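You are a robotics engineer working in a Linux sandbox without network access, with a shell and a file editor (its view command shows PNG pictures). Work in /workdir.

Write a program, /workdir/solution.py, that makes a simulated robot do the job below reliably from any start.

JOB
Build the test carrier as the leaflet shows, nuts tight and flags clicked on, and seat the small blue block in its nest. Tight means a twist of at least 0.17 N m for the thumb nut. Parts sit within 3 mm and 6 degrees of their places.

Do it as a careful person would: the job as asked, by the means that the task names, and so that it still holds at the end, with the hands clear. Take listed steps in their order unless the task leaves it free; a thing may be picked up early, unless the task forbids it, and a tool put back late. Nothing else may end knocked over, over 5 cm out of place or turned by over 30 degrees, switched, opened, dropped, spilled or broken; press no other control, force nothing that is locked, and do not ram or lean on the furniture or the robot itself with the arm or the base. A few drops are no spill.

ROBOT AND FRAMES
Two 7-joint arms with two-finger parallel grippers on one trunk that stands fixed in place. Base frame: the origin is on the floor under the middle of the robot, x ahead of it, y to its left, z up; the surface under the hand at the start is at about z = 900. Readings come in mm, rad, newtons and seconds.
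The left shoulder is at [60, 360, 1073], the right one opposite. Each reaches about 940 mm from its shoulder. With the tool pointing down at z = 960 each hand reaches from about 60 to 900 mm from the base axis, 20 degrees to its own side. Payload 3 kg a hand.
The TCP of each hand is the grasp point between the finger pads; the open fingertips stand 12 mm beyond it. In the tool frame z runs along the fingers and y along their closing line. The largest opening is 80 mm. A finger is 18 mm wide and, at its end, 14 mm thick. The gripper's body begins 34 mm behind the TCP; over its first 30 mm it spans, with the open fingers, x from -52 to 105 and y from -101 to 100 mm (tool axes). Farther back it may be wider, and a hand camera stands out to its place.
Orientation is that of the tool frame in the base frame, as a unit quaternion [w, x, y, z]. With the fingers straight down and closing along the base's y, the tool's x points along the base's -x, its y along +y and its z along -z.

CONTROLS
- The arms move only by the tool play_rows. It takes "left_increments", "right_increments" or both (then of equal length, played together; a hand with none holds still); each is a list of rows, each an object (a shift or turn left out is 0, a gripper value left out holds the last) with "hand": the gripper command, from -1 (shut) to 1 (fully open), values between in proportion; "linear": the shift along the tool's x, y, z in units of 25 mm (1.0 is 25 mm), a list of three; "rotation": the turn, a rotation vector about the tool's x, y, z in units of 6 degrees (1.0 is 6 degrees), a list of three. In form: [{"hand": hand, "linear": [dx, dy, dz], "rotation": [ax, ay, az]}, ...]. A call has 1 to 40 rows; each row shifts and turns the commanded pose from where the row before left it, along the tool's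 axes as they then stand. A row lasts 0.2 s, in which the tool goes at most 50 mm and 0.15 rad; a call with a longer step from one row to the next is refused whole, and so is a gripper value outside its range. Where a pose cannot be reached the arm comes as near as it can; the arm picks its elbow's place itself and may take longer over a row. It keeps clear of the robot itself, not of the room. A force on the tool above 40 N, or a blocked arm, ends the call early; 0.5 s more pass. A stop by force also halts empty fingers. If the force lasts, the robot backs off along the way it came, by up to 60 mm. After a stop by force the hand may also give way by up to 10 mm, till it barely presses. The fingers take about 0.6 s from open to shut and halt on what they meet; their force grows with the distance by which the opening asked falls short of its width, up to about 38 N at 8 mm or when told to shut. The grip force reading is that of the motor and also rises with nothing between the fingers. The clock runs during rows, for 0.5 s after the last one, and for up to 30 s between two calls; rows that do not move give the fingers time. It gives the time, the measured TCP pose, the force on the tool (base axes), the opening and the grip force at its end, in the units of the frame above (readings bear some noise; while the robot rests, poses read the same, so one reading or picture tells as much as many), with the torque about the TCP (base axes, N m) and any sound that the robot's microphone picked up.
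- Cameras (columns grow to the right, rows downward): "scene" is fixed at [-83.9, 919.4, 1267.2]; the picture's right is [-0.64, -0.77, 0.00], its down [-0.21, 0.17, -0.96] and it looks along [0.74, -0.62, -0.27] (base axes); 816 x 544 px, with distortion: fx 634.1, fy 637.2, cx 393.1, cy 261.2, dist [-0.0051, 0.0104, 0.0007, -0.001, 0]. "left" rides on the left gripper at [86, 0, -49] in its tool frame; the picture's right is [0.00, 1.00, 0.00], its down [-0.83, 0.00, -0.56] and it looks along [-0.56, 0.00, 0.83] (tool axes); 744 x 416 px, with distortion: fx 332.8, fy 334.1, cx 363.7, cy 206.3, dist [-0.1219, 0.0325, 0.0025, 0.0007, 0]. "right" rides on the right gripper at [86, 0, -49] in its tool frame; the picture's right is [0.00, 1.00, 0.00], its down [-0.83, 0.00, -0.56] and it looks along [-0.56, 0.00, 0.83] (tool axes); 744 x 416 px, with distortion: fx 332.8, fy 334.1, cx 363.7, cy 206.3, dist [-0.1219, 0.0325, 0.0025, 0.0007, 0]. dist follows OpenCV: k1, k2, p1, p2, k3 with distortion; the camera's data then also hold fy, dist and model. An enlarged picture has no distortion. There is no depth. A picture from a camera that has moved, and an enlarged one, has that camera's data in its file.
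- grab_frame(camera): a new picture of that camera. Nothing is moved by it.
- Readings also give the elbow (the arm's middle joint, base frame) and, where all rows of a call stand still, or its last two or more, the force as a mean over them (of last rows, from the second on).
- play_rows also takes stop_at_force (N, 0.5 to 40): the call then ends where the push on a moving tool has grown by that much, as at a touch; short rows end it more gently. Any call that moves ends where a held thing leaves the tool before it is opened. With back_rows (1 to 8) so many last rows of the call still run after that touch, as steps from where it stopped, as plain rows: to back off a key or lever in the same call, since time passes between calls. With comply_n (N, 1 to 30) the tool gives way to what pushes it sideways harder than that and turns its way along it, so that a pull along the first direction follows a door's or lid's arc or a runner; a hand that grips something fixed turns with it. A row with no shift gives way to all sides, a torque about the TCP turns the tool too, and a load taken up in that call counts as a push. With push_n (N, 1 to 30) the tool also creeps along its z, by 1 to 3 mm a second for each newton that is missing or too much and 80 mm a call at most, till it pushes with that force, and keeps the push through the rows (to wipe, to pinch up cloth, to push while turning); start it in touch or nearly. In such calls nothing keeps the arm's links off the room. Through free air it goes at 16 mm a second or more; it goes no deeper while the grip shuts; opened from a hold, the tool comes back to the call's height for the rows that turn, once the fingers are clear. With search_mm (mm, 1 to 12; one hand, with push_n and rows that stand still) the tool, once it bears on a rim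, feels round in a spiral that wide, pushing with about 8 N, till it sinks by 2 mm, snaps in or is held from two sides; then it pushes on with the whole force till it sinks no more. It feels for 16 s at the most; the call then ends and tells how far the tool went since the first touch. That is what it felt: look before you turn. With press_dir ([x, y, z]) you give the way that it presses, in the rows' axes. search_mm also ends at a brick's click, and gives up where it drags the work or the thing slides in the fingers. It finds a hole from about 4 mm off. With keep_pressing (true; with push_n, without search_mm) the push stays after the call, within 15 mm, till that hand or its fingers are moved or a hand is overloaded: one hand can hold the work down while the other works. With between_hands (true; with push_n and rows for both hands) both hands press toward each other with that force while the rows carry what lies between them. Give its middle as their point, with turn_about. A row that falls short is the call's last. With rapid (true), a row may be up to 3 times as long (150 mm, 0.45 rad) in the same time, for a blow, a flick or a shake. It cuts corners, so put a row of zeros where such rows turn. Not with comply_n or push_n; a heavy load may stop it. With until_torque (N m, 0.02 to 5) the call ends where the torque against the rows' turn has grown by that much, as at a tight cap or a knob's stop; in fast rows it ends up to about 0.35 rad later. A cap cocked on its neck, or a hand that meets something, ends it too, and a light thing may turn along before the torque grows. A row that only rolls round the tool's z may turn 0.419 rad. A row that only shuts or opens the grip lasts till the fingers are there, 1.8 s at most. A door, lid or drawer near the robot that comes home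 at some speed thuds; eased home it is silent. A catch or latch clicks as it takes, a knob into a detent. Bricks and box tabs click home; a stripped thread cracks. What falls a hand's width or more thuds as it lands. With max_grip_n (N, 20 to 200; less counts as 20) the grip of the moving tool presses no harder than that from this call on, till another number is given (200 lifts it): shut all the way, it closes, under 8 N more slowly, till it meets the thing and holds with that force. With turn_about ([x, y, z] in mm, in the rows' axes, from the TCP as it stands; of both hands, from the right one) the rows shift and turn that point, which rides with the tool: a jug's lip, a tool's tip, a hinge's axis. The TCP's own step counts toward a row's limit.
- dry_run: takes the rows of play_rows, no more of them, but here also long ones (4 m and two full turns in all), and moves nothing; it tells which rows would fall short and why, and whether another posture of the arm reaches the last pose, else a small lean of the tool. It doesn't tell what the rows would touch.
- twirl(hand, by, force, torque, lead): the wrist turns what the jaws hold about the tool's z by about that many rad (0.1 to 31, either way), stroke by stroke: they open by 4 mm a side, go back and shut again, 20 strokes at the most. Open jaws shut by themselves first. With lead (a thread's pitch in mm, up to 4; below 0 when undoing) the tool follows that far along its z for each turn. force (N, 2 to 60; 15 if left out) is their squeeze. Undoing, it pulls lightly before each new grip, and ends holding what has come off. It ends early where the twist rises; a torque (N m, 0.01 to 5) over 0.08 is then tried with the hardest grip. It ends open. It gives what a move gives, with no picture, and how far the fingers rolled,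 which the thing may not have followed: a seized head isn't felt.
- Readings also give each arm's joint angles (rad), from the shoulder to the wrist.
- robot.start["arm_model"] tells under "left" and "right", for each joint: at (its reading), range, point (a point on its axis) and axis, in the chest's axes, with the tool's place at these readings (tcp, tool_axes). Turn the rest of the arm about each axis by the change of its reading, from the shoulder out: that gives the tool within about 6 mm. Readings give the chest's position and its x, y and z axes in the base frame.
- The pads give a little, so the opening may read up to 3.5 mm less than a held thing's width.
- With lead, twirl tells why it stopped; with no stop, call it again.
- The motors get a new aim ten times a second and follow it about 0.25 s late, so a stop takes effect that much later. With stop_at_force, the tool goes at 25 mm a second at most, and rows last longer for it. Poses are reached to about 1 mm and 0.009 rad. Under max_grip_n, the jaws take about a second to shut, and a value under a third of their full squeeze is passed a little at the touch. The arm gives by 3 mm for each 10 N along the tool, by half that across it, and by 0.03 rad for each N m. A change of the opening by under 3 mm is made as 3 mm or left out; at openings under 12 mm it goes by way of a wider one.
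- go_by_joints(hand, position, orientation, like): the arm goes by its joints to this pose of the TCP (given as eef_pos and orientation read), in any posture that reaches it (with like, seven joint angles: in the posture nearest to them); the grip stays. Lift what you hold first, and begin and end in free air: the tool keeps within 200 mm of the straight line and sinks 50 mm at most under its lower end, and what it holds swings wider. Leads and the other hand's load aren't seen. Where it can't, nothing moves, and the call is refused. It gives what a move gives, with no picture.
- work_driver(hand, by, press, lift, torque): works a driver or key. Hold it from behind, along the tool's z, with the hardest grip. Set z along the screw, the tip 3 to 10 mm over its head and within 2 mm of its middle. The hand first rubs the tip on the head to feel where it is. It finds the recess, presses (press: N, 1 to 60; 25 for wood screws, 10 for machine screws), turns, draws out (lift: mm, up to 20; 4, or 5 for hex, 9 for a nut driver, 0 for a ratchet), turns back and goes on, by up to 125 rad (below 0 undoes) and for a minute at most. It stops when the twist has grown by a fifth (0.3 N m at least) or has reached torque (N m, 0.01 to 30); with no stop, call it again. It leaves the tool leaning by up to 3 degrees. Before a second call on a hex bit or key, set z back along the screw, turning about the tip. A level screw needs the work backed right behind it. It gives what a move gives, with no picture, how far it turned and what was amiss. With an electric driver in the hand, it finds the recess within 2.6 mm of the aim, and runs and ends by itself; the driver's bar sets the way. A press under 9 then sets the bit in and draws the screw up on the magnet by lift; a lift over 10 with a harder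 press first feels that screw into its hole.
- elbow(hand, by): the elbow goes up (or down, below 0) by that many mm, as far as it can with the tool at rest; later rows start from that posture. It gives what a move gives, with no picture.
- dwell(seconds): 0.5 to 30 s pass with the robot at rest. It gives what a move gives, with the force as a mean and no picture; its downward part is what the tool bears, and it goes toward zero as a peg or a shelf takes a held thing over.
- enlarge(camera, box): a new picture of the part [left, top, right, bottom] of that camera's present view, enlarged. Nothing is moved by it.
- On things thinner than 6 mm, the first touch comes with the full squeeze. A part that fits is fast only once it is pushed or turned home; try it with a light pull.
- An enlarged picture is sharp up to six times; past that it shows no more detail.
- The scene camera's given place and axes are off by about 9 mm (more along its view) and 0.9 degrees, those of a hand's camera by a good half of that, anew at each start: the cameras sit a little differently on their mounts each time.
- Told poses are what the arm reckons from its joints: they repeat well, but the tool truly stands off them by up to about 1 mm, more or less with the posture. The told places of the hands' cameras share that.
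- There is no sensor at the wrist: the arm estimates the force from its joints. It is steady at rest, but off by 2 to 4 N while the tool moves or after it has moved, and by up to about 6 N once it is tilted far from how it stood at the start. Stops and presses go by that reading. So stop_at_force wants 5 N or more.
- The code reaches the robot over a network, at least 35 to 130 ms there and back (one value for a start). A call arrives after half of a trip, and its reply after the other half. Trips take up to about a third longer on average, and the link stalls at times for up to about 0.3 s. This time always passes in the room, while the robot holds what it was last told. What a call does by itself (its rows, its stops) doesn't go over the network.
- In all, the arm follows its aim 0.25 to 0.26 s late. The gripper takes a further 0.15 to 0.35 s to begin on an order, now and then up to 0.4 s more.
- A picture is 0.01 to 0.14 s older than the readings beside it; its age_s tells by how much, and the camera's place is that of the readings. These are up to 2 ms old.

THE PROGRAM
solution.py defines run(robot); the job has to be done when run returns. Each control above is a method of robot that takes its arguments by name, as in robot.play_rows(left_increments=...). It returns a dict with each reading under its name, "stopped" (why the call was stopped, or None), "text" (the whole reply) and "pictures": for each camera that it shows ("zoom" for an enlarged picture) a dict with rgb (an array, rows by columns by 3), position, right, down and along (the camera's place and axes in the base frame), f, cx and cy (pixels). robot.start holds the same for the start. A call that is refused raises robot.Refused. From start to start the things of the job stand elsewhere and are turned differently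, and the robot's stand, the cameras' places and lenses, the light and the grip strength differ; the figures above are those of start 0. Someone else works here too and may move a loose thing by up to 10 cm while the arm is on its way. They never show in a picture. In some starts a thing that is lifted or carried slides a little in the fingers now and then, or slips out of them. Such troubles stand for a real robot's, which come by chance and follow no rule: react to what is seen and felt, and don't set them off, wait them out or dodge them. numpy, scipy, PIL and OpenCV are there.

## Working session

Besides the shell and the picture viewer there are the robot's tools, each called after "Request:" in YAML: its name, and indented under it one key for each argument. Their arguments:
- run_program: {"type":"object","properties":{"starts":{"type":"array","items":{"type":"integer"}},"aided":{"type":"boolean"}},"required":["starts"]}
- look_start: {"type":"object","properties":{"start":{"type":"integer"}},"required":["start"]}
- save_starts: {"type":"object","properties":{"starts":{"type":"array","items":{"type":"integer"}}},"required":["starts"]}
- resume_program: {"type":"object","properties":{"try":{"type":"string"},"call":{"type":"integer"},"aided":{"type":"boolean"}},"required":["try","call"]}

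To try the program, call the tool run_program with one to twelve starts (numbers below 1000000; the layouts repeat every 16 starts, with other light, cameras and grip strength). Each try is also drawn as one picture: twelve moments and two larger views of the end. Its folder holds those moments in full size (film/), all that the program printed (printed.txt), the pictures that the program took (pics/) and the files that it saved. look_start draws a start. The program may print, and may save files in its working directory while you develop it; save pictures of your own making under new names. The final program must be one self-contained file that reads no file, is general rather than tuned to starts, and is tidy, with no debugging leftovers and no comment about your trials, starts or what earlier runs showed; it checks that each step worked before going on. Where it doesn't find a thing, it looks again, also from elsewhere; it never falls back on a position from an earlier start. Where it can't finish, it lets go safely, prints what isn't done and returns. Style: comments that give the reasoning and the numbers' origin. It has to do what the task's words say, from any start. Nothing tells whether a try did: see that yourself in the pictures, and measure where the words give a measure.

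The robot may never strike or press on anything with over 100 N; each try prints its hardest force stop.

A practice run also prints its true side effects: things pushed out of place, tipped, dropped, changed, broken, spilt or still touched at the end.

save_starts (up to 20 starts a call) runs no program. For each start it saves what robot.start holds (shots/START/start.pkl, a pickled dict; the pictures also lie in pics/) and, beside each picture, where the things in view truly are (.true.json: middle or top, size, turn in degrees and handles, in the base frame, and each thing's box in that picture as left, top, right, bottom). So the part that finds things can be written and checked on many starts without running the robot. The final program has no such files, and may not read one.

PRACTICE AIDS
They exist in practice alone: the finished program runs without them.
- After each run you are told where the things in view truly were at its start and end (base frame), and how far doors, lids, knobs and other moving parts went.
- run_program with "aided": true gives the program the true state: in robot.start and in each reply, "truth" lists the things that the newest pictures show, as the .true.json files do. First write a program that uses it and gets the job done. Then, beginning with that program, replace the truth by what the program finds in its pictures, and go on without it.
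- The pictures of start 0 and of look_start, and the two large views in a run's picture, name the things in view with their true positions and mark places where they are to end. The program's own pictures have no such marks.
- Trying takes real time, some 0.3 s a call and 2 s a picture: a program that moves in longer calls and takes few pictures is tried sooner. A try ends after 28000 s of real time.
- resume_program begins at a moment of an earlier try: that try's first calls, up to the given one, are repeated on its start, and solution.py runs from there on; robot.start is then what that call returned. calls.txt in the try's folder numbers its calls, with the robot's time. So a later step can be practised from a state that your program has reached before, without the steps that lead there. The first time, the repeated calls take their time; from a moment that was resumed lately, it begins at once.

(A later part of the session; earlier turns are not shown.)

Request:
run_program:
  starts: [1042,1043,1051,1054,1055,1056,1058,1059,1060,1062,1064,1067]
  aided: true

```text
start 1042: the program ran to its end; ended at 871 s after 455 calls; force stops 0; side effects: none; picture: runs/036_start1042/film.png
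truly, at the start (base frame, mm): belt jig middle [534.0, 51.0, 935.0], turned -101.0 degrees; belt bracket middle [519.0, 207.0, 915.0], turned -5.0 degrees; carrier puck middle [538.0, -135.0, 912.0], turned -106.0 degrees; spacer middle [692.0, -91.0, 908.0], turned -170.0 degrees; washer middle [413.0, 126.0, 914.0], turned -91.0 degrees; spacer middle [644.0, 109.0, 908.0], turned 165.0 degrees; washer middle [412.0, 72.0, 914.0], turned -91.0 degrees; small block middle [757.0, -160.0, 922.0], turned -89.0 degrees; thumb nut middle [660.0, -198.0, 913.0], turned -75.0 degrees; sensor flag middle [445.0, -56.0, 913.0], turned -154.0 degrees; thumb nut middle [470.0, -241.0, 913.0], turned 55.0 degrees; sensor flag middle [528.0, -257.0, 913.0], turned 106.0 degrees; carrier leaflet middle [539.0, 501.0, 1033.0], turned -86.0 degrees; spirit measure middle [710.0, 330.0, 944.0], turned -90.0 degrees; plastic cup middle [700.0, 220.0, 938.0], turned -90.0 degrees; parts rest middle [519.0, 207.0, 906.0], turned -5.0 degrees
truly, at the end (base frame, mm): belt jig middle [534.0, 50.0, 935.0], turned -101.0 degrees; belt bracket middle [534.0, 50.0, 926.0], turned -102.0 degrees; carrier puck middle [534.0, 50.0, 956.0], turned -102.0 degrees; spacer middle [526.0, 11.0, 937.0], turned -154.0 degrees; washer middle [526.0, 11.0, 955.0], turned -117.0 degrees; spacer middle [541.0, 90.0, 937.0], turned 179.0 degrees; washer middle [542.0, 89.0, 955.0], turned -110.0 degrees; small block middle [534.0, 50.0, 976.0], turned -102.0 degrees; thumb nut middle [542.0, 90.0, 970.0], turned -67.0 degrees; sensor flag middle [495.0, 58.0, 967.0], turned -171.0 degrees; thumb nut middle [526.0, 11.0, 970.0], turned 45.0 degrees; sensor flag middle [573.0, 42.0, 967.0], turned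 141.0 degrees; carrier leaflet middle [539.0, 501.0, 1033.0], turned -86.0 degrees
truly, parts that move: sugar syrup pump slides from 0 (shut) to 13 (open) mm: -0 at the start, -0 to -0 on the way, -0 at the end; main switch turns from 0 (shut) to 90 (open) degrees: 0 at the start, 0 to 0 on the way, 0 at the end
Setback: the flag has not come along.
The carrier is built, its nuts are tight, its flags clicked on, and the block is in its nest.
TORQUE TEST grip 26.0 twist [0.16 0.14 0.07 0.09] nut yaw 50.0 -> 45.0
TORQUE TEST grip 26.1 twist [-0.03 -0.11  0.   -0.08] nut yaw -66.0 -> -67.0

start 1043: the program ran to its end; ended at 903 s after 446 calls; force stops 0; side effects: none; picture: runs/036_start1043/film.png
truly, at the start (base frame, mm): belt jig middle [530.0, 10.0, 935.0], turned -90.0 degrees; belt bracket middle [519.0, 139.0, 915.0], turned 2.0 degrees; carrier puck middle [566.0, -139.0, 912.0], turned 91.0 degrees; spacer middle [793.0, -66.0, 908.0], turned 113.0 degrees; washer middle [430.0, 18.0, 914.0], turned -78.0 degrees; spacer middle [678.0, -47.0, 908.0], turned -81.0 degrees; washer middle [441.0, -34.0, 914.0], turned -78.0 degrees; small block middle [673.0, -216.0, 922.0], turned 24.0 degrees; thumb nut middle [433.0, -325.0, 913.0], turned 163.0 degrees; sensor flag middle [636.0, 52.0, 913.0], turned -97.0 degrees; thumb nut middle [614.0, -46.0, 913.0], turned 0.0 degrees; sensor flag middle [480.0, -137.0, 913.0], turned 157.0 degrees; parts rest middle [519.0, 139.0, 906.0], turned 2.0 degrees; carrier leaflet middle [534.0, 438.0, 1033.0], turned -86.0 degrees; plastic cup middle [700.0, 170.0, 938.0], turned -90.0 degrees; spirit measure middle [710.0, 280.0, 944.0], turned -90.0 degrees
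truly, at the end (base frame, mm): belt jig middle [530.0, 10.0, 935.0], turned -90.0 degrees; belt bracket middle [530.0, 9.0, 926.0], turned 90.0 degrees; carrier puck middle [530.0, 10.0, 956.0], turned 90.0 degrees; spacer middle [530.0, -30.0, 937.0], turned 127.0 degrees; washer middle [530.0, 50.0, 955.0], turned -81.0 degrees; spacer middle [530.0, 49.0, 937.0], turned -80.0 degrees; washer middle [530.0, -30.0, 955.0], turned -60.0 degrees; small block middle [529.0, 10.0, 976.0], turned 0.0 degrees; thumb nut middle [530.0, -30.0, 970.0], turned 168.0 degrees; sensor flag middle [570.0, 10.0, 967.0], turned -98.0 degrees; thumb nut middle [530.0, 50.0, 970.0], turned -11.0 degrees; sensor flag middle [490.0, 10.0, 967.0], turned 98.0 degrees; carrier leaflet middle [534.0, 438.0, 1033.0], turned -86.0 degrees
truly, parts that move: sugar syrup pump slides from 0 (shut) to 13 (open) mm: -0 at the start, -0 to -0 on the way, -0 at the end; main switch turns from 0 (shut) to 90 (open) degrees: 0 at the start, 0 to 0 on the way, 0 at the end
The carrier is built, its nuts are tight, its flags clicked on, and the block is in its nest.
TORQUE TEST grip 20.0 twist [-0.03 -0.05 -0.08  0.03] nut yaw 169.0 -> 168.0
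TORQUE TEST grip 20.0 twist [0.11 0.13 0.09 0.1 ] nut yaw -10.0 -> -11.0

start 1051: the program ran to its end; ended at 1067 s after 517 calls; force stops 0; side effects: none; picture: runs/036_start1051/film.png
truly, at the start (base frame, mm): belt jig middle [531.0, 176.0, 935.0], turned -91.0 degrees; belt bracket middle [579.0, 306.0, 915.0], turned -30.0 degrees; carrier puck middle [705.0, 51.0, 912.0], turned -64.0 degrees; spacer middle [425.0, 27.0, 908.0], turned 140.0 degrees; washer middle [433.0, 142.0, 914.0], turned -88.0 degrees; spacer middle [569.0, 3.0, 908.0], turned 10.0 degrees; washer middle [435.0, 88.0, 914.0], turned -88.0 degrees; small block middle [485.0, 4.0, 922.0], turned -96.0 degrees; thumb nut middle [702.0, -143.0, 913.0], turned -99.0 degrees; sensor flag middle [621.0, 146.0, 913.0], turned 51.0 degrees; thumb nut middle [604.0, -103.0, 913.0], turned 71.0 degrees; sensor flag middle [435.0, -113.0, 913.0], turned -54.0 degrees; carrier leaflet middle [524.0, 604.0, 1033.0], turned -84.0 degrees; parts rest middle [579.0, 306.0, 906.0], turned -30.0 degrees; spirit measure middle [710.0, 430.0, 944.0], turned -90.0 degrees; plastic cup middle [700.0, 320.0, 938.0], turned -90.0 degrees
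truly, at the end (base frame, mm): belt jig middle [531.0, 176.0, 935.0], turned -91.0 degrees; belt bracket middle [531.0, 176.0, 926.0], turned -91.0 degrees; carrier puck middle [531.0, 176.0, 956.0], turned -91.0 degrees; washer middle [531.0, 216.0, 955.0], turned -61.0 degrees; spacer middle [532.0, 216.0, 937.0], turned 23.0 degrees; washer middle [531.0, 135.0, 955.0], turned -79.0 degrees; small block middle [531.0, 176.0, 976.0], turned 178.0 degrees; thumb nut middle [530.0, 136.0, 970.0], turned -91.0 degrees; sensor flag middle [571.0, 175.0, 967.0], turned 143.0 degrees; thumb nut middle [532.0, 216.0, 970.0], turned 80.0 degrees; sensor flag middle [491.0, 177.0, 967.0], turned -55.0 degrees; carrier leaflet middle [524.0, 604.0, 1033.0], turned -84.0 degrees
truly, parts that move: sugar syrup pump slides from 0 (shut) to 13 (open) mm: -0 at the start, -0 to -0 on the way, -0 at the end; main switch turns from 0 (shut) to 90 (open) degrees: 0 at the start, 0 to 0 on the way, 0 at the end; first lane key slides from 0 (shut) to 5 (open) mm: -0 at the start, -0 to -0 on the way, -0 at the end; second lane key slides from 0 (shut) to 5 (open) mm: -0 at the start, -0 to -0 on the way, -0 at the end
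Setback: the puck has not come along.
Setback: the flag has moved.
The carrier is built, its nuts are tight, its flags clicked on, and the block is in its nest.
TORQUE TEST grip 17.9 twist [-0.08  0.05 -0.02  0.03] nut yaw 79.0 -> 80.0
TORQUE TEST grip 18.1 twist [ 0.01 -0.03  0.04  0.08] nut yaw -91.0 -> -91.0

start 1054: the program ran to its end; ended at 887 s after 464 calls; force stops 0; side effects: none; picture: runs/036_start1054/film.png
truly, at the start (base frame, mm): belt jig middle [474.0, 139.0, 935.0], turned -100.0 degrees; belt bracket middle [416.0, 275.0, 915.0], turned -10.0 degrees; carrier puck middle [781.0, -11.0, 912.0], turned -72.0 degrees; spacer middle [399.0, 25.0, 908.0], turned 41.0 degrees; washer middle [366.0, 131.0, 914.0], turned -90.0 degrees; spacer middle [429.0, -34.0, 908.0], turned -37.0 degrees; washer middle [366.0, 77.0, 914.0], turned -90.0 degrees; small block middle [592.0, 107.0, 922.0], turned 100.0 degrees; thumb nut middle [406.0, -103.0, 913.0], turned 178.0 degrees; sensor flag middle [682.0, 86.0, 913.0], turned -46.0 degrees; thumb nut middle [516.0, -151.0, 913.0], turned 64.0 degrees; sensor flag middle [511.0, -217.0, 913.0], turned 43.0 degrees; plastic cup middle [650.0, 320.0, 938.0], turned -90.0 degrees; spirit measure middle [660.0, 430.0, 944.0], turned -90.0 degrees; plastic cup middle [660.0, 200.0, 938.0], turned -90.0 degrees; carrier leaflet middle [467.0, 558.0, 1033.0], turned -84.0 degrees
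truly, at the end (base frame, mm): belt jig middle [473.0, 139.0, 935.0], turned -101.0 degrees; belt bracket middle [473.0, 139.0, 926.0], turned -101.0 degrees; carrier puck middle [474.0, 139.0, 956.0], turned -101.0 degrees; spacer middle [481.0, 178.0, 937.0], turned 44.0 degrees; washer middle [481.0, 178.0, 955.0], turned -69.0 degrees; small block middle [473.0, 138.0, 976.0], turned 168.0 degrees; thumb nut middle [481.0, 178.0, 970.0], turned -173.0 degrees; sensor flag middle [434.0, 147.0, 967.0], turned -117.0 degrees; thumb nut middle [466.0, 100.0, 970.0], turned 61.0 degrees; sensor flag middle [513.0, 131.0, 967.0], turned 62.0 degrees; carrier leaflet middle [467.0, 558.0, 1033.0], turned -84.0 degrees; parts rest middle [416.0, 275.0, 906.0], turned -10.0 degrees
truly, parts that move: sugar syrup pump slides from 0 (shut) to 13 (open) mm: -0 at the start, -0 to -0 on the way, -0 at the end; main switch turns from 0 (shut) to 90 (open) degrees: 0 at the start, 0 to 0 on the way, 0 at the end
The carrier is built, its nuts are tight, its flags clicked on, and the block is in its nest.
TORQUE TEST grip 18.4 twist [-0.05 -0.21 -0.14 -0.01] nut yaw -173.0 -> -173.0
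TORQUE TEST grip 15.8 twist [-0.03  0.05  0.08  0.04] nut yaw 62.0 -> 61.0

start 1055: the program ran to its end; ended at 912 s after 470 calls; force stops 0; side effects: none; picture: runs/036_start1055/film.png
truly, at the start (base frame, mm): belt jig middle [623.0, 32.0, 935.0], turned -100.0 degrees; belt bracket middle [561.0, 160.0, 915.0], turned -14.0 degrees; carrier puck middle [706.0, -183.0, 912.0], turned -153.0 degrees; spacer middle [867.0, -71.0, 908.0], turned -64.0 degrees; washer middle [527.0, 31.0, 914.0], turned -106.0 degrees; spacer middle [547.0, -78.0, 908.0], turned -4.0 degrees; washer middle [513.0, -21.0, 914.0], turned -106.0 degrees; small block middle [769.0, -61.0, 922.0], turned 68.0 degrees; thumb nut middle [501.0, -179.0, 913.0], turned -165.0 degrees; sensor flag middle [732.0, 87.0, 913.0], turned 70.0 degrees; thumb nut middle [572.0, -144.0, 913.0], turned 106.0 degrees; sensor flag middle [605.0, -309.0, 913.0], turned 57.0 degrees; carrier leaflet middle [624.0, 427.0, 1033.0], turned -87.0 degrees; parts rest middle [561.0, 160.0, 906.0], turned -14.0 degrees; plastic cup middle [800.0, 170.0, 938.0], turned -90.0 degrees; spirit measure middle [810.0, 280.0, 944.0], turned -90.0 degrees
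truly, at the end (base frame, mm): belt jig middle [623.0, 32.0, 935.0], turned -100.0 degrees; belt bracket middle [623.0, 31.0, 926.0], turned 80.0 degrees; carrier puck middle [624.0, 32.0, 956.0], turned -100.0 degrees; spacer middle [616.0, -8.0, 937.0], turned -71.0 degrees; washer middle [630.0, 70.0, 955.0], turned -52.0 degrees; spacer middle [630.0, 71.0, 937.0], turned 20.0 degrees; washer middle [617.0, -8.0, 955.0], turned -85.0 degrees; small block middle [624.0, 32.0, 976.0], turned 80.0 degrees; thumb nut middle [617.0, -8.0, 970.0], turned -174.0 degrees; sensor flag middle [584.0, 38.0, 967.0], turned -119.0 degrees; thumb nut middle [630.0, 71.0, 970.0], turned 113.0 degrees; sensor flag middle [663.0, 25.0, 967.0], turned 91.0 degrees; carrier leaflet middle [624.0, 427.0, 1033.0], turned -87.0 degrees
truly, parts that move: main switch turns from 0 (shut) to 90 (open) degrees: 0 at the start, 0 to 0 on the way, 0 at the end; sugar syrup pump slides from 0 (shut) to 13 (open) mm: -0 at the start, -0 to -0 on the way, -0 at the end; first lane key slides from 0 (shut) to 5 (open) mm: -0 at the start, -0 to -0 on the way, -0 at the end
Setback: the thumb nut has not come along.
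The carrier is built, its nuts are tight, its flags clicked on, and the block is in its nest.
TORQUE TEST grip 21.4 twist [-0.1  -0.18 -0.26 -0.18] nut yaw 113.0 -> 113.0
TORQUE TEST grip 20.9 twist [-0.24 -0.1  -0.12 -0.04] nut yaw -173.0 -> -174.0

start 1056: the program ran to its end; ended at 1321 s after 580 calls; force stops 0; side effects: none; picture: runs/036_start1056/film.png
truly, at the start (base frame, mm): belt jig middle [684.0, 220.0, 935.0], turned -76.0 degrees; belt bracket middle [575.0, 375.0, 915.0], turned -2.0 degrees; carrier puck middle [658.0, 62.0, 912.0], turned -174.0 degrees; spacer middle [551.0, 23.0, 908.0], turned -44.0 degrees; washer middle [535.0, 169.0, 914.0], turned -91.0 degrees; spacer middle [553.0, 226.0, 908.0], turned 94.0 degrees; washer middle [533.0, 115.0, 914.0], turned -91.0 degrees; small block middle [942.0, 119.0, 922.0], turned -138.0 degrees; thumb nut middle [557.0, -66.0, 913.0], turned -30.0 degrees; sensor flag middle [649.0, -32.0, 913.0], turned 125.0 degrees; thumb nut middle [654.0, -153.0, 913.0], turned 57.0 degrees; sensor flag middle [702.0, -47.0, 913.0], turned -103.0 degrees; parts rest middle [534.0, 142.0, 906.0], turned -1.0 degrees; parts rest middle [575.0, 375.0, 906.0], turned -2.0 degrees; first lane key middle [503.0, -188.0, 775.0], slid to -0.0 (shut 0.0, open 5.0)
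truly, at the end (base frame, mm): belt jig middle [684.0, 220.0, 935.0], turned -76.0 degrees; belt bracket middle [683.0, 220.0, 926.0], turned -76.0 degrees; carrier puck middle [684.0, 219.0, 956.0], turned -76.0 degrees; spacer middle [694.0, 181.0, 937.0], turned -47.0 degrees; washer middle [674.0, 258.0, 955.0], turned -61.0 degrees; spacer middle [674.0, 258.0, 937.0], turned 109.0 degrees; washer middle [693.0, 181.0, 955.0], turned -76.0 degrees; small block middle [684.0, 220.0, 976.0], turned 13.0 degrees; thumb nut middle [674.0, 258.0, 970.0], turned -23.0 degrees; sensor flag middle [645.0, 210.0, 967.0], turned 85.0 degrees; thumb nut middle [693.0, 181.0, 970.0], turned 6.0 degrees; sensor flag middle [723.0, 229.0, 967.0], turned -91.0 degrees; carrier leaflet middle [631.0, 655.0, 1033.0], turned -87.0 degrees; parts rest middle [575.0, 375.0, 906.0], turned -2.0 degrees
truly, parts that move: first lane key slides from 0 (shut) to 5 (open) mm: -0 at the start, -0 to -0 on the way, -0 at the end; main switch turns from 0 (shut) to 90 (open) degrees: 0 at the start, 0 to 0 on the way, 0 at the end; second lane key slides from 0 (shut) to 5 (open) mm: -0 at the start, -0 to -0 on the way, -0 at the end
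Setback: a part has slipped out of the left hand.
Setback: the thumb nut cannot be made out between the fingers.
The carrier is built, its nuts are tight, its flags clicked on, and the block is in its nest.
TORQUE TEST grip 20.8 twist [ 0.13  0.17  0.06 -0.01] nut yaw -22.0 -> -23.0
TORQUE TEST grip 18.3 twist [-0.   -0.07  0.08  0.05] nut yaw 7.0 -> 6.0

start 1058: the program ran to its end; ended at 976 s after 490 calls; force stops 0; side effects: none; picture: runs/036_start1058/film.png
truly, at the start (base frame, mm): belt jig middle [534.0, 51.0, 935.0], turned -101.0 degrees; belt bracket middle [519.0, 207.0, 915.0], turned -5.0 degrees; carrier puck middle [538.0, -135.0, 912.0], turned -106.0 degrees; spacer middle [692.0, -91.0, 908.0], turned -170.0 degrees; washer middle [413.0, 126.0, 914.0], turned -91.0 degrees; spacer middle [644.0, 109.0, 908.0], turned 165.0 degrees; washer middle [412.0, 72.0, 914.0], turned -91.0 degrees; small block middle [757.0, -160.0, 922.0], turned -89.0 degrees; thumb nut middle [660.0, -198.0, 913.0], turned -75.0 degrees; sensor flag middle [445.0, -56.0, 913.0], turned -154.0 degrees; thumb nut middle [470.0, -241.0, 913.0], turned 55.0 degrees; sensor flag middle [528.0, -257.0, 913.0], turned 106.0 degrees; parts rest middle [519.0, 207.0, 906.0], turned -5.0 degrees; parts rest middle [412.0, 99.0, 906.0], turned -1.0 degrees; plastic cup middle [700.0, 220.0, 938.0], turned -90.0 degrees; plastic cup middle [710.0, 100.0, 938.0], turned -90.0 degrees
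truly, at the end (base frame, mm): belt jig middle [533.0, 51.0, 935.0], turned -101.0 degrees; belt bracket middle [534.0, 51.0, 926.0], turned -101.0 degrees; carrier puck middle [534.0, 51.0, 956.0], turned -101.0 degrees; spacer middle [525.0, 12.0, 937.0], turned -151.0 degrees; washer middle [526.0, 12.0, 955.0], turned -115.0 degrees; spacer middle [541.0, 90.0, 937.0], turned 134.0 degrees; washer middle [541.0, 90.0, 955.0], turned -135.0 degrees; small block middle [534.0, 52.0, 976.0], turned -11.0 degrees; thumb nut middle [541.0, 90.0, 970.0], turned -64.0 degrees; sensor flag middle [494.0, 59.0, 967.0], turned 150.0 degrees; thumb nut middle [525.0, 12.0, 970.0], turned 49.0 degrees; sensor flag middle [573.0, 43.0, 967.0], turned 139.0 degrees; carrier leaflet middle [539.0, 501.0, 1033.0], turned -86.0 degrees
truly, parts that move: sugar syrup pump slides from 0 (shut) to 13 (open) mm: -0 at the start, -0 to -0 on the way, -0 at the end; main switch turns from 0 (shut) to 90 (open) degrees: 0 at the start, 0 to 0 on the way, 0 at the end
Setback: the bracket has slid so far that the hand has no room.
Setback: the spacer has moved.
Setback: the puck has not come along.
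The carrier is built, its nuts are tight, its flags clicked on, and the block is in its nest.
TORQUE TEST grip 18.1 twist [-0.09  0.06 -0.02 -0.06] nut yaw 50.0 -> 49.0
TORQUE TEST grip 19.3 twist [-0.17  0.02 -0.05 -0.01] nut yaw -62.0 -> -64.0

start 1059: the program ran to its end; ended at 883 s after 444 calls; force stops 0; side effects: none; picture: runs/036_start1059/film.png
truly, at the start (base frame, mm): belt jig middle [530.0, 10.0, 935.0], turned -90.0 degrees; belt bracket middle [519.0, 139.0, 915.0], turned 2.0 degrees; carrier puck middle [566.0, -139.0, 912.0], turned 91.0 degrees; spacer middle [793.0, -66.0, 908.0], turned 113.0 degrees; washer middle [430.0, 18.0, 914.0], turned -78.0 degrees; spacer middle [678.0, -47.0, 908.0], turned -81.0 degrees; washer middle [441.0, -34.0, 914.0], turned -78.0 degrees; small block middle [673.0, -216.0, 922.0], turned 24.0 degrees; thumb nut middle [433.0, -325.0, 913.0], turned 163.0 degrees; sensor flag middle [636.0, 52.0, 913.0], turned -97.0 degrees; thumb nut middle [614.0, -46.0, 913.0], turned 0.0 degrees; sensor flag middle [480.0, -137.0, 913.0], turned 157.0 degrees; carrier leaflet middle [534.0, 438.0, 1033.0], turned -86.0 degrees; spirit measure middle [710.0, 280.0, 944.0], turned -90.0 degrees; plastic cup middle [700.0, 170.0, 938.0], turned -90.0 degrees; parts rest middle [519.0, 139.0, 906.0], turned 2.0 degrees
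truly, at the end (base frame, mm): belt jig middle [530.0, 10.0, 935.0], turned -90.0 degrees; belt bracket middle [530.0, 9.0, 926.0], turned 90.0 degrees; carrier puck middle [530.0, 10.0, 956.0], turned 90.0 degrees; spacer middle [530.0, -30.0, 937.0], turned 127.0 degrees; spacer middle [529.0, 50.0, 937.0], turned -80.0 degrees; washer middle [529.0, -30.0, 955.0], turned -60.0 degrees; small block middle [530.0, 10.0, 976.0], turned 0.0 degrees; thumb nut middle [530.0, -30.0, 970.0], turned 170.0 degrees; sensor flag middle [570.0, 10.0, 967.0], turned -96.0 degrees; thumb nut middle [529.0, 50.0, 970.0], turned -10.0 degrees; sensor flag middle [490.0, 10.0, 967.0], turned 112.0 degrees; carrier leaflet middle [534.0, 438.0, 1033.0], turned -86.0 degrees
truly, parts that move: sugar syrup pump slides from 0 (shut) to 13 (open) mm: -0 at the start, -0 to -0 on the way, -0 at the end; main switch turns from 0 (shut) to 90 (open) degrees: 0 at the start, 0 to 0 on the way, 0 at the end
The carrier is built, its nuts are tight, its flags clicked on, and the block is in its nest.
TORQUE TEST grip 12.2 twist [0.1  0.33 0.19 0.01] nut yaw 171.0 -> 170.0
TORQUE TEST grip 12.9 twist [-0.37 -0.21 -0.11 -0.15] nut yaw -11.0 -> -10.0

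start 1060: the program ran to its end; ended at 835 s after 445 calls; force stops 0; side effects: none; picture: runs/036_start1060/film.png
truly, at the start (base frame, mm): belt jig middle [604.0, 191.0, 935.0], turned -88.0 degrees; belt bracket middle [603.0, 311.0, 915.0], turned 13.0 degrees; carrier puck middle [797.0, 40.0, 912.0], turned -103.0 degrees; spacer middle [683.0, -1.0, 908.0], turned -111.0 degrees; washer middle [464.0, 113.0, 914.0], turned -79.0 degrees; spacer middle [472.0, 301.0, 908.0], turned 93.0 degrees; washer middle [475.0, 60.0, 914.0], turned -79.0 degrees; small block middle [580.0, -12.0, 922.0], turned 111.0 degrees; thumb nut middle [479.0, -100.0, 913.0], turned 154.0 degrees; sensor flag middle [583.0, 65.0, 913.0], turned -95.0 degrees; thumb nut middle [705.0, -163.0, 913.0], turned -127.0 degrees; sensor flag middle [611.0, -166.0, 913.0], turned 159.0 degrees; parts rest middle [603.0, 311.0, 906.0], turned 13.0 degrees; parts rest middle [470.0, 86.0, 906.0], turned 11.0 degrees; plastic cup middle [750.0, 320.0, 938.0], turned -90.0 degrees; plastic cup middle [760.0, 200.0, 938.0], turned -90.0 degrees
truly, at the end (base frame, mm): belt jig middle [604.0, 191.0, 935.0], turned -89.0 degrees; belt bracket middle [605.0, 191.0, 926.0], turned 92.0 degrees; carrier puck middle [604.0, 192.0, 956.0], turned -88.0 degrees; spacer middle [605.0, 151.0, 937.0], turned -112.0 degrees; washer middle [603.0, 231.0, 955.0], turned -73.0 degrees; spacer middle [603.0, 231.0, 937.0], turned 80.0 degrees; washer middle [606.0, 151.0, 955.0], turned -73.0 degrees; small block middle [604.0, 191.0, 976.0], turned 92.0 degrees; thumb nut middle [603.0, 231.0, 970.0], turned 163.0 degrees; sensor flag middle [564.0, 190.0, 967.0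], turned -168.0 degrees; thumb nut middle [605.0, 151.0, 970.0], turned -120.0 degrees; sensor flag middle [644.0, 193.0, 967.0], turned -124.0 degrees; carrier leaflet middle [590.0, 594.0, 1033.0], turned -85.0 degrees
truly, parts that move: main switch turns from 0 (shut) to 90 (open) degrees: 0 at the start, 0 to 0 on the way, 0 at the end; sugar syrup pump slides from 0 (shut) to 13 (open) mm: -0 at the start, -0 to -0 on the way, -0 at the end; first lane key slides from 0 (shut) to 5 (open) mm: -0 at the start, -0 to -0 on the way, -0 at the end; second lane key slides from 0 (shut) to 5 (open) mm: -0 at the start, -0 to -0 on the way, -0 at the end
The carrier is built, its nuts are tight, its flags clicked on, and the block is in its nest.
TORQUE TEST grip 17.3 twist [0.06 0.02 0.16 0.23] nut yaw 164.0 -> 163.0
TORQUE TEST grip 17.6 twist [-0.16 -0.13 -0.02 -0.09] nut yaw -120.0 -> -120.0

start 1062: the program ran to its end; ended at 851 s after 438 calls; force stops 0; side effects: none; picture: runs/036_start1062/film.png
truly, at the start (base frame, mm): belt jig middle [594.0, 76.0, 935.0], turned -105.0 degrees; belt bracket middle [568.0, 214.0, 915.0], turned 0.0 degrees; carrier puck middle [586.0, -89.0, 912.0], turned -172.0 degrees; spacer middle [770.0, 27.0, 908.0], turned -23.0 degrees; washer middle [472.0, 62.0, 914.0], turned -100.0 degrees; spacer middle [492.0, -146.0, 908.0], turned 49.0 degrees; washer middle [462.0, 9.0, 914.0], turned -100.0 degrees; small block middle [808.0, -48.0, 922.0], turned -18.0 degrees; thumb nut middle [719.0, -72.0, 913.0], turned -36.0 degrees; sensor flag middle [463.0, -39.0, 913.0], turned -26.0 degrees; thumb nut middle [555.0, -247.0, 913.0], turned -99.0 degrees; sensor flag middle [671.0, -169.0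, 913.0], turned -12.0 degrees; carrier leaflet middle [577.0, 464.0, 1033.0], turned -88.0 degrees; parts rest middle [568.0, 214.0, 906.0], turned 0.0 degrees; plastic cup middle [750.0, 220.0, 938.0], turned -90.0 degrees; parts rest middle [467.0, 36.0, 906.0], turned -10.0 degrees
truly, at the end (base frame, mm): belt jig middle [594.0, 76.0, 935.0], turned -105.0 degrees; belt bracket middle [594.0, 76.0, 926.0], turned 75.0 degrees; carrier puck middle [594.0, 76.0, 956.0], turned -105.0 degrees; spacer middle [604.0, 114.0, 937.0], turned -22.0 degrees; washer middle [604.0, 114.0, 955.0], turned -95.0 degrees; spacer middle [583.0, 37.0, 937.0], turned 63.0 degrees; washer middle [583.0, 37.0, 955.0], turned -88.0 degrees; small block middle [594.0, 76.0, 976.0], turned 75.0 degrees; thumb nut middle [604.0, 115.0, 970.0], turned -39.0 degrees; sensor flag middle [555.0, 86.0, 967.0], turned -87.0 degrees; thumb nut middle [583.0, 37.0, 970.0], turned -99.0 degrees; sensor flag middle [633.0, 66.0, 967.0], turned 17.0 degrees; carrier leaflet middle [577.0, 464.0, 1033.0], turned -88.0 degrees
truly, parts that move: main switch turns from 0 (shut) to 90 (open) degrees: 0 at the start, 0 to 0 on the way, 0 at the end; sugar syrup pump slides from 0 (shut) to 13 (open) mm: -0 at the start, -0 to -0 on the way, -0 at the end; first lane key slides from 0 (shut) to 5 (open) mm: -0 at the start, -0 to -0 on the way, -0 at the end
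The carrier is built, its nuts are tight, its flags clicked on, and the block is in its nest.
TORQUE TEST grip 14.2 twist [ 0.04  0.02  0.01 -0.07] nut yaw -98.0 -> -99.0
TORQUE TEST grip 16.6 twist [-0.03 -0.   -0.03 -0.06] nut yaw -40.0 -> -39.0

start 1064: the program ran to its end; ended at 901 s after 457 calls; force stops 0; side effects: none; picture: runs/036_start1064/film.png
truly, at the start (base frame, mm): belt jig middle [618.0, 201.0, 935.0], turned -84.0 degrees; belt bracket middle [684.0, 345.0, 915.0], turned -28.0 degrees; carrier puck middle [665.0, 45.0, 912.0], turned -90.0 degrees; spacer middle [593.0, 365.0, 908.0], turned -102.0 degrees; washer middle [512.0, 280.0, 914.0], turned -75.0 degrees; spacer middle [522.0, 112.0, 908.0], turned -139.0 degrees; washer middle [526.0, 228.0, 914.0], turned -75.0 degrees; small block middle [727.0, 186.0, 922.0], turned -4.0 degrees; thumb nut middle [796.0, 130.0, 913.0], turned -113.0 degrees; sensor flag middle [539.0, 68.0, 913.0], turned 152.0 degrees; thumb nut middle [710.0, 245.0, 913.0], turned -112.0 degrees; sensor flag middle [676.0, -158.0, 913.0], turned -72.0 degrees; carrier leaflet middle [615.0, 643.0, 1033.0], turned -84.0 degrees; parts rest middle [519.0, 254.0, 906.0], turned 15.0 degrees; parts rest middle [684.0, 345.0, 906.0], turned -28.0 degrees; first lane key middle [503.0, -188.0, 775.0], slid to -0.0 (shut 0.0, open 5.0)
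truly, at the end (base frame, mm): belt jig middle [618.0, 201.0, 935.0], turned -85.0 degrees; belt bracket middle [618.0, 202.0, 926.0], turned -85.0 degrees; carrier puck middle [618.0, 201.0, 956.0], turned -85.0 degrees; spacer middle [614.0, 242.0, 937.0], turned -111.0 degrees; washer middle [622.0, 162.0, 955.0], turned -85.0 degrees; spacer middle [621.0, 162.0, 937.0], turned -133.0 degrees; washer middle [614.0, 241.0, 955.0], turned -100.0 degrees; small block middle [618.0, 201.0, 976.0], turned 95.0 degrees; thumb nut middle [622.0, 162.0, 970.0], turned -148.0 degrees; sensor flag middle [578.0, 197.0, 967.0], turned -112.0 degrees; thumb nut middle [614.0, 241.0, 970.0], turned -147.0 degrees; sensor flag middle [658.0, 205.0, 967.0], turned -36.0 degrees; carrier leaflet middle [615.0, 643.0, 1033.0], turned -84.0 degrees
truly, parts that move: first lane key slides from 0 (shut) to 5 (open) mm: -0 at the start, -0 to -0 on the way, -0 at the end; main switch turns from 0 (shut) to 90 (open) degrees: 0 at the start, 0 to 0 on the way, 0 at the end; second lane key slides from 0 (shut) to 5 (open) mm: -0 at the start, -0 to -0 on the way, -0 at the end
The carrier is built, its nuts are tight, its flags clicked on, and the block is in its nest.
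TORQUE TEST grip 17.5 twist [0.01 0.02 0.04 0.04] nut yaw -145.0 -> -146.0
TORQUE TEST grip 14.2 twist [ 0.05  0.08  0.05 -0.09] nut yaw -147.0 -> -148.0

start 1067: the program ran to its end; ended at 893 s after 450 calls; force stops 0; side effects: none; picture: runs/036_start1067/film.png
truly, at the start (base frame, mm): belt jig middle [531.0, 176.0, 935.0], turned -91.0 degrees; belt bracket middle [579.0, 306.0, 915.0], turned -30.0 degrees; carrier puck middle [705.0, 51.0, 912.0], turned -64.0 degrees; spacer middle [425.0, 27.0, 908.0], turned 140.0 degrees; washer middle [433.0, 142.0, 914.0], turned -88.0 degrees; spacer middle [569.0, 3.0, 908.0], turned 10.0 degrees; washer middle [435.0, 88.0, 914.0], turned -88.0 degrees; small block middle [485.0, 4.0, 922.0], turned -96.0 degrees; thumb nut middle [702.0, -143.0, 913.0], turned -99.0 degrees; sensor flag middle [621.0, 146.0, 913.0], turned 51.0 degrees; thumb nut middle [604.0, -103.0, 913.0], turned 71.0 degrees; sensor flag middle [435.0, -113.0, 913.0], turned -54.0 degrees; carrier leaflet middle [524.0, 604.0, 1033.0], turned -84.0 degrees; spirit measure middle [710.0, 430.0, 944.0], turned -90.0 degrees; parts rest middle [579.0, 306.0, 906.0], turned -30.0 degrees; plastic cup middle [700.0, 320.0, 938.0], turned -90.0 degrees
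truly, at the end (base frame, mm): belt jig middle [530.0, 176.0, 935.0], turned -90.0 degrees; belt bracket middle [530.0, 176.0, 926.0], turned -90.0 degrees; carrier puck middle [530.0, 177.0, 956.0], turned -90.0 degrees; spacer middle [530.0, 136.0, 937.0], turned -98.0 degrees; washer middle [529.0, 216.0, 955.0], turned -61.0 degrees; spacer middle [530.0, 216.0, 937.0], turned 25.0 degrees; washer middle [530.0, 136.0, 955.0], turned -74.0 degrees; small block middle [530.0, 177.0, 976.0], turned -179.0 degrees; thumb nut middle [530.0, 136.0, 970.0], turned -93.0 degrees; sensor flag middle [490.0, 176.0, 967.0], turned 66.0 degrees; thumb nut middle [530.0, 216.0, 970.0], turned 81.0 degrees; sensor flag middle [570.0, 177.0, 967.0], turned -39.0 degrees; carrier leaflet middle [524.0, 604.0, 1033.0], turned -84.0 degrees
truly, parts that move: sugar syrup pump slides from 0 (shut) to 13 (open) mm: -0 at the start, -0 to -0 on the way, -0 at the end; main switch turns from 0 (shut) to 90 (open) degrees: 0 at the start, 0 to 0 on the way, 0 at the end
Setback: the jig is not where it was.
The carrier is built, its nuts are tight, its flags clicked on, and the block is in its nest.
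TORQUE TEST grip 26.7 twist [-0.1  -0.13 -0.06  0.07] nut yaw 83.0 -> 81.0
TORQUE TEST grip 26.0 twist [-0.08 -0.02  0.06  0.09] nut yaw -89.0 -> -93.0
```

```bash
cd /workdir && ls && wc -l src/* && cat build.sh && ls runs 2>/dev/null | tail; diff -r src /tmp/src_036 && echo same
```

```text
__pycache__
build.sh
dev
lay.py
pics
runs
shots
solution.py
src
start0
   148 src/10_base.py
   272 src/20_shapes.py
   327 src/30_vision.py
   247 src/40_arm.py
   377 src/50_plan.py
   280 src/60_bench.py
   444 src/70_job.py
  2095 total
#!/bin/sh
# build.sh [dev]: concatenates src into solution.py
cd /workdir; cat src/*.py > solution.py
[ "$1" = dev ] && cat dev/hook.py >> solution.py
python -m py_compile solution.py && wc -l solution.py
036_start1051
036_start1054
036_start1055
036_start1056
036_start1058
036_start1059
036_start1060
036_start1062
036_start1064
036_start1067
same
```

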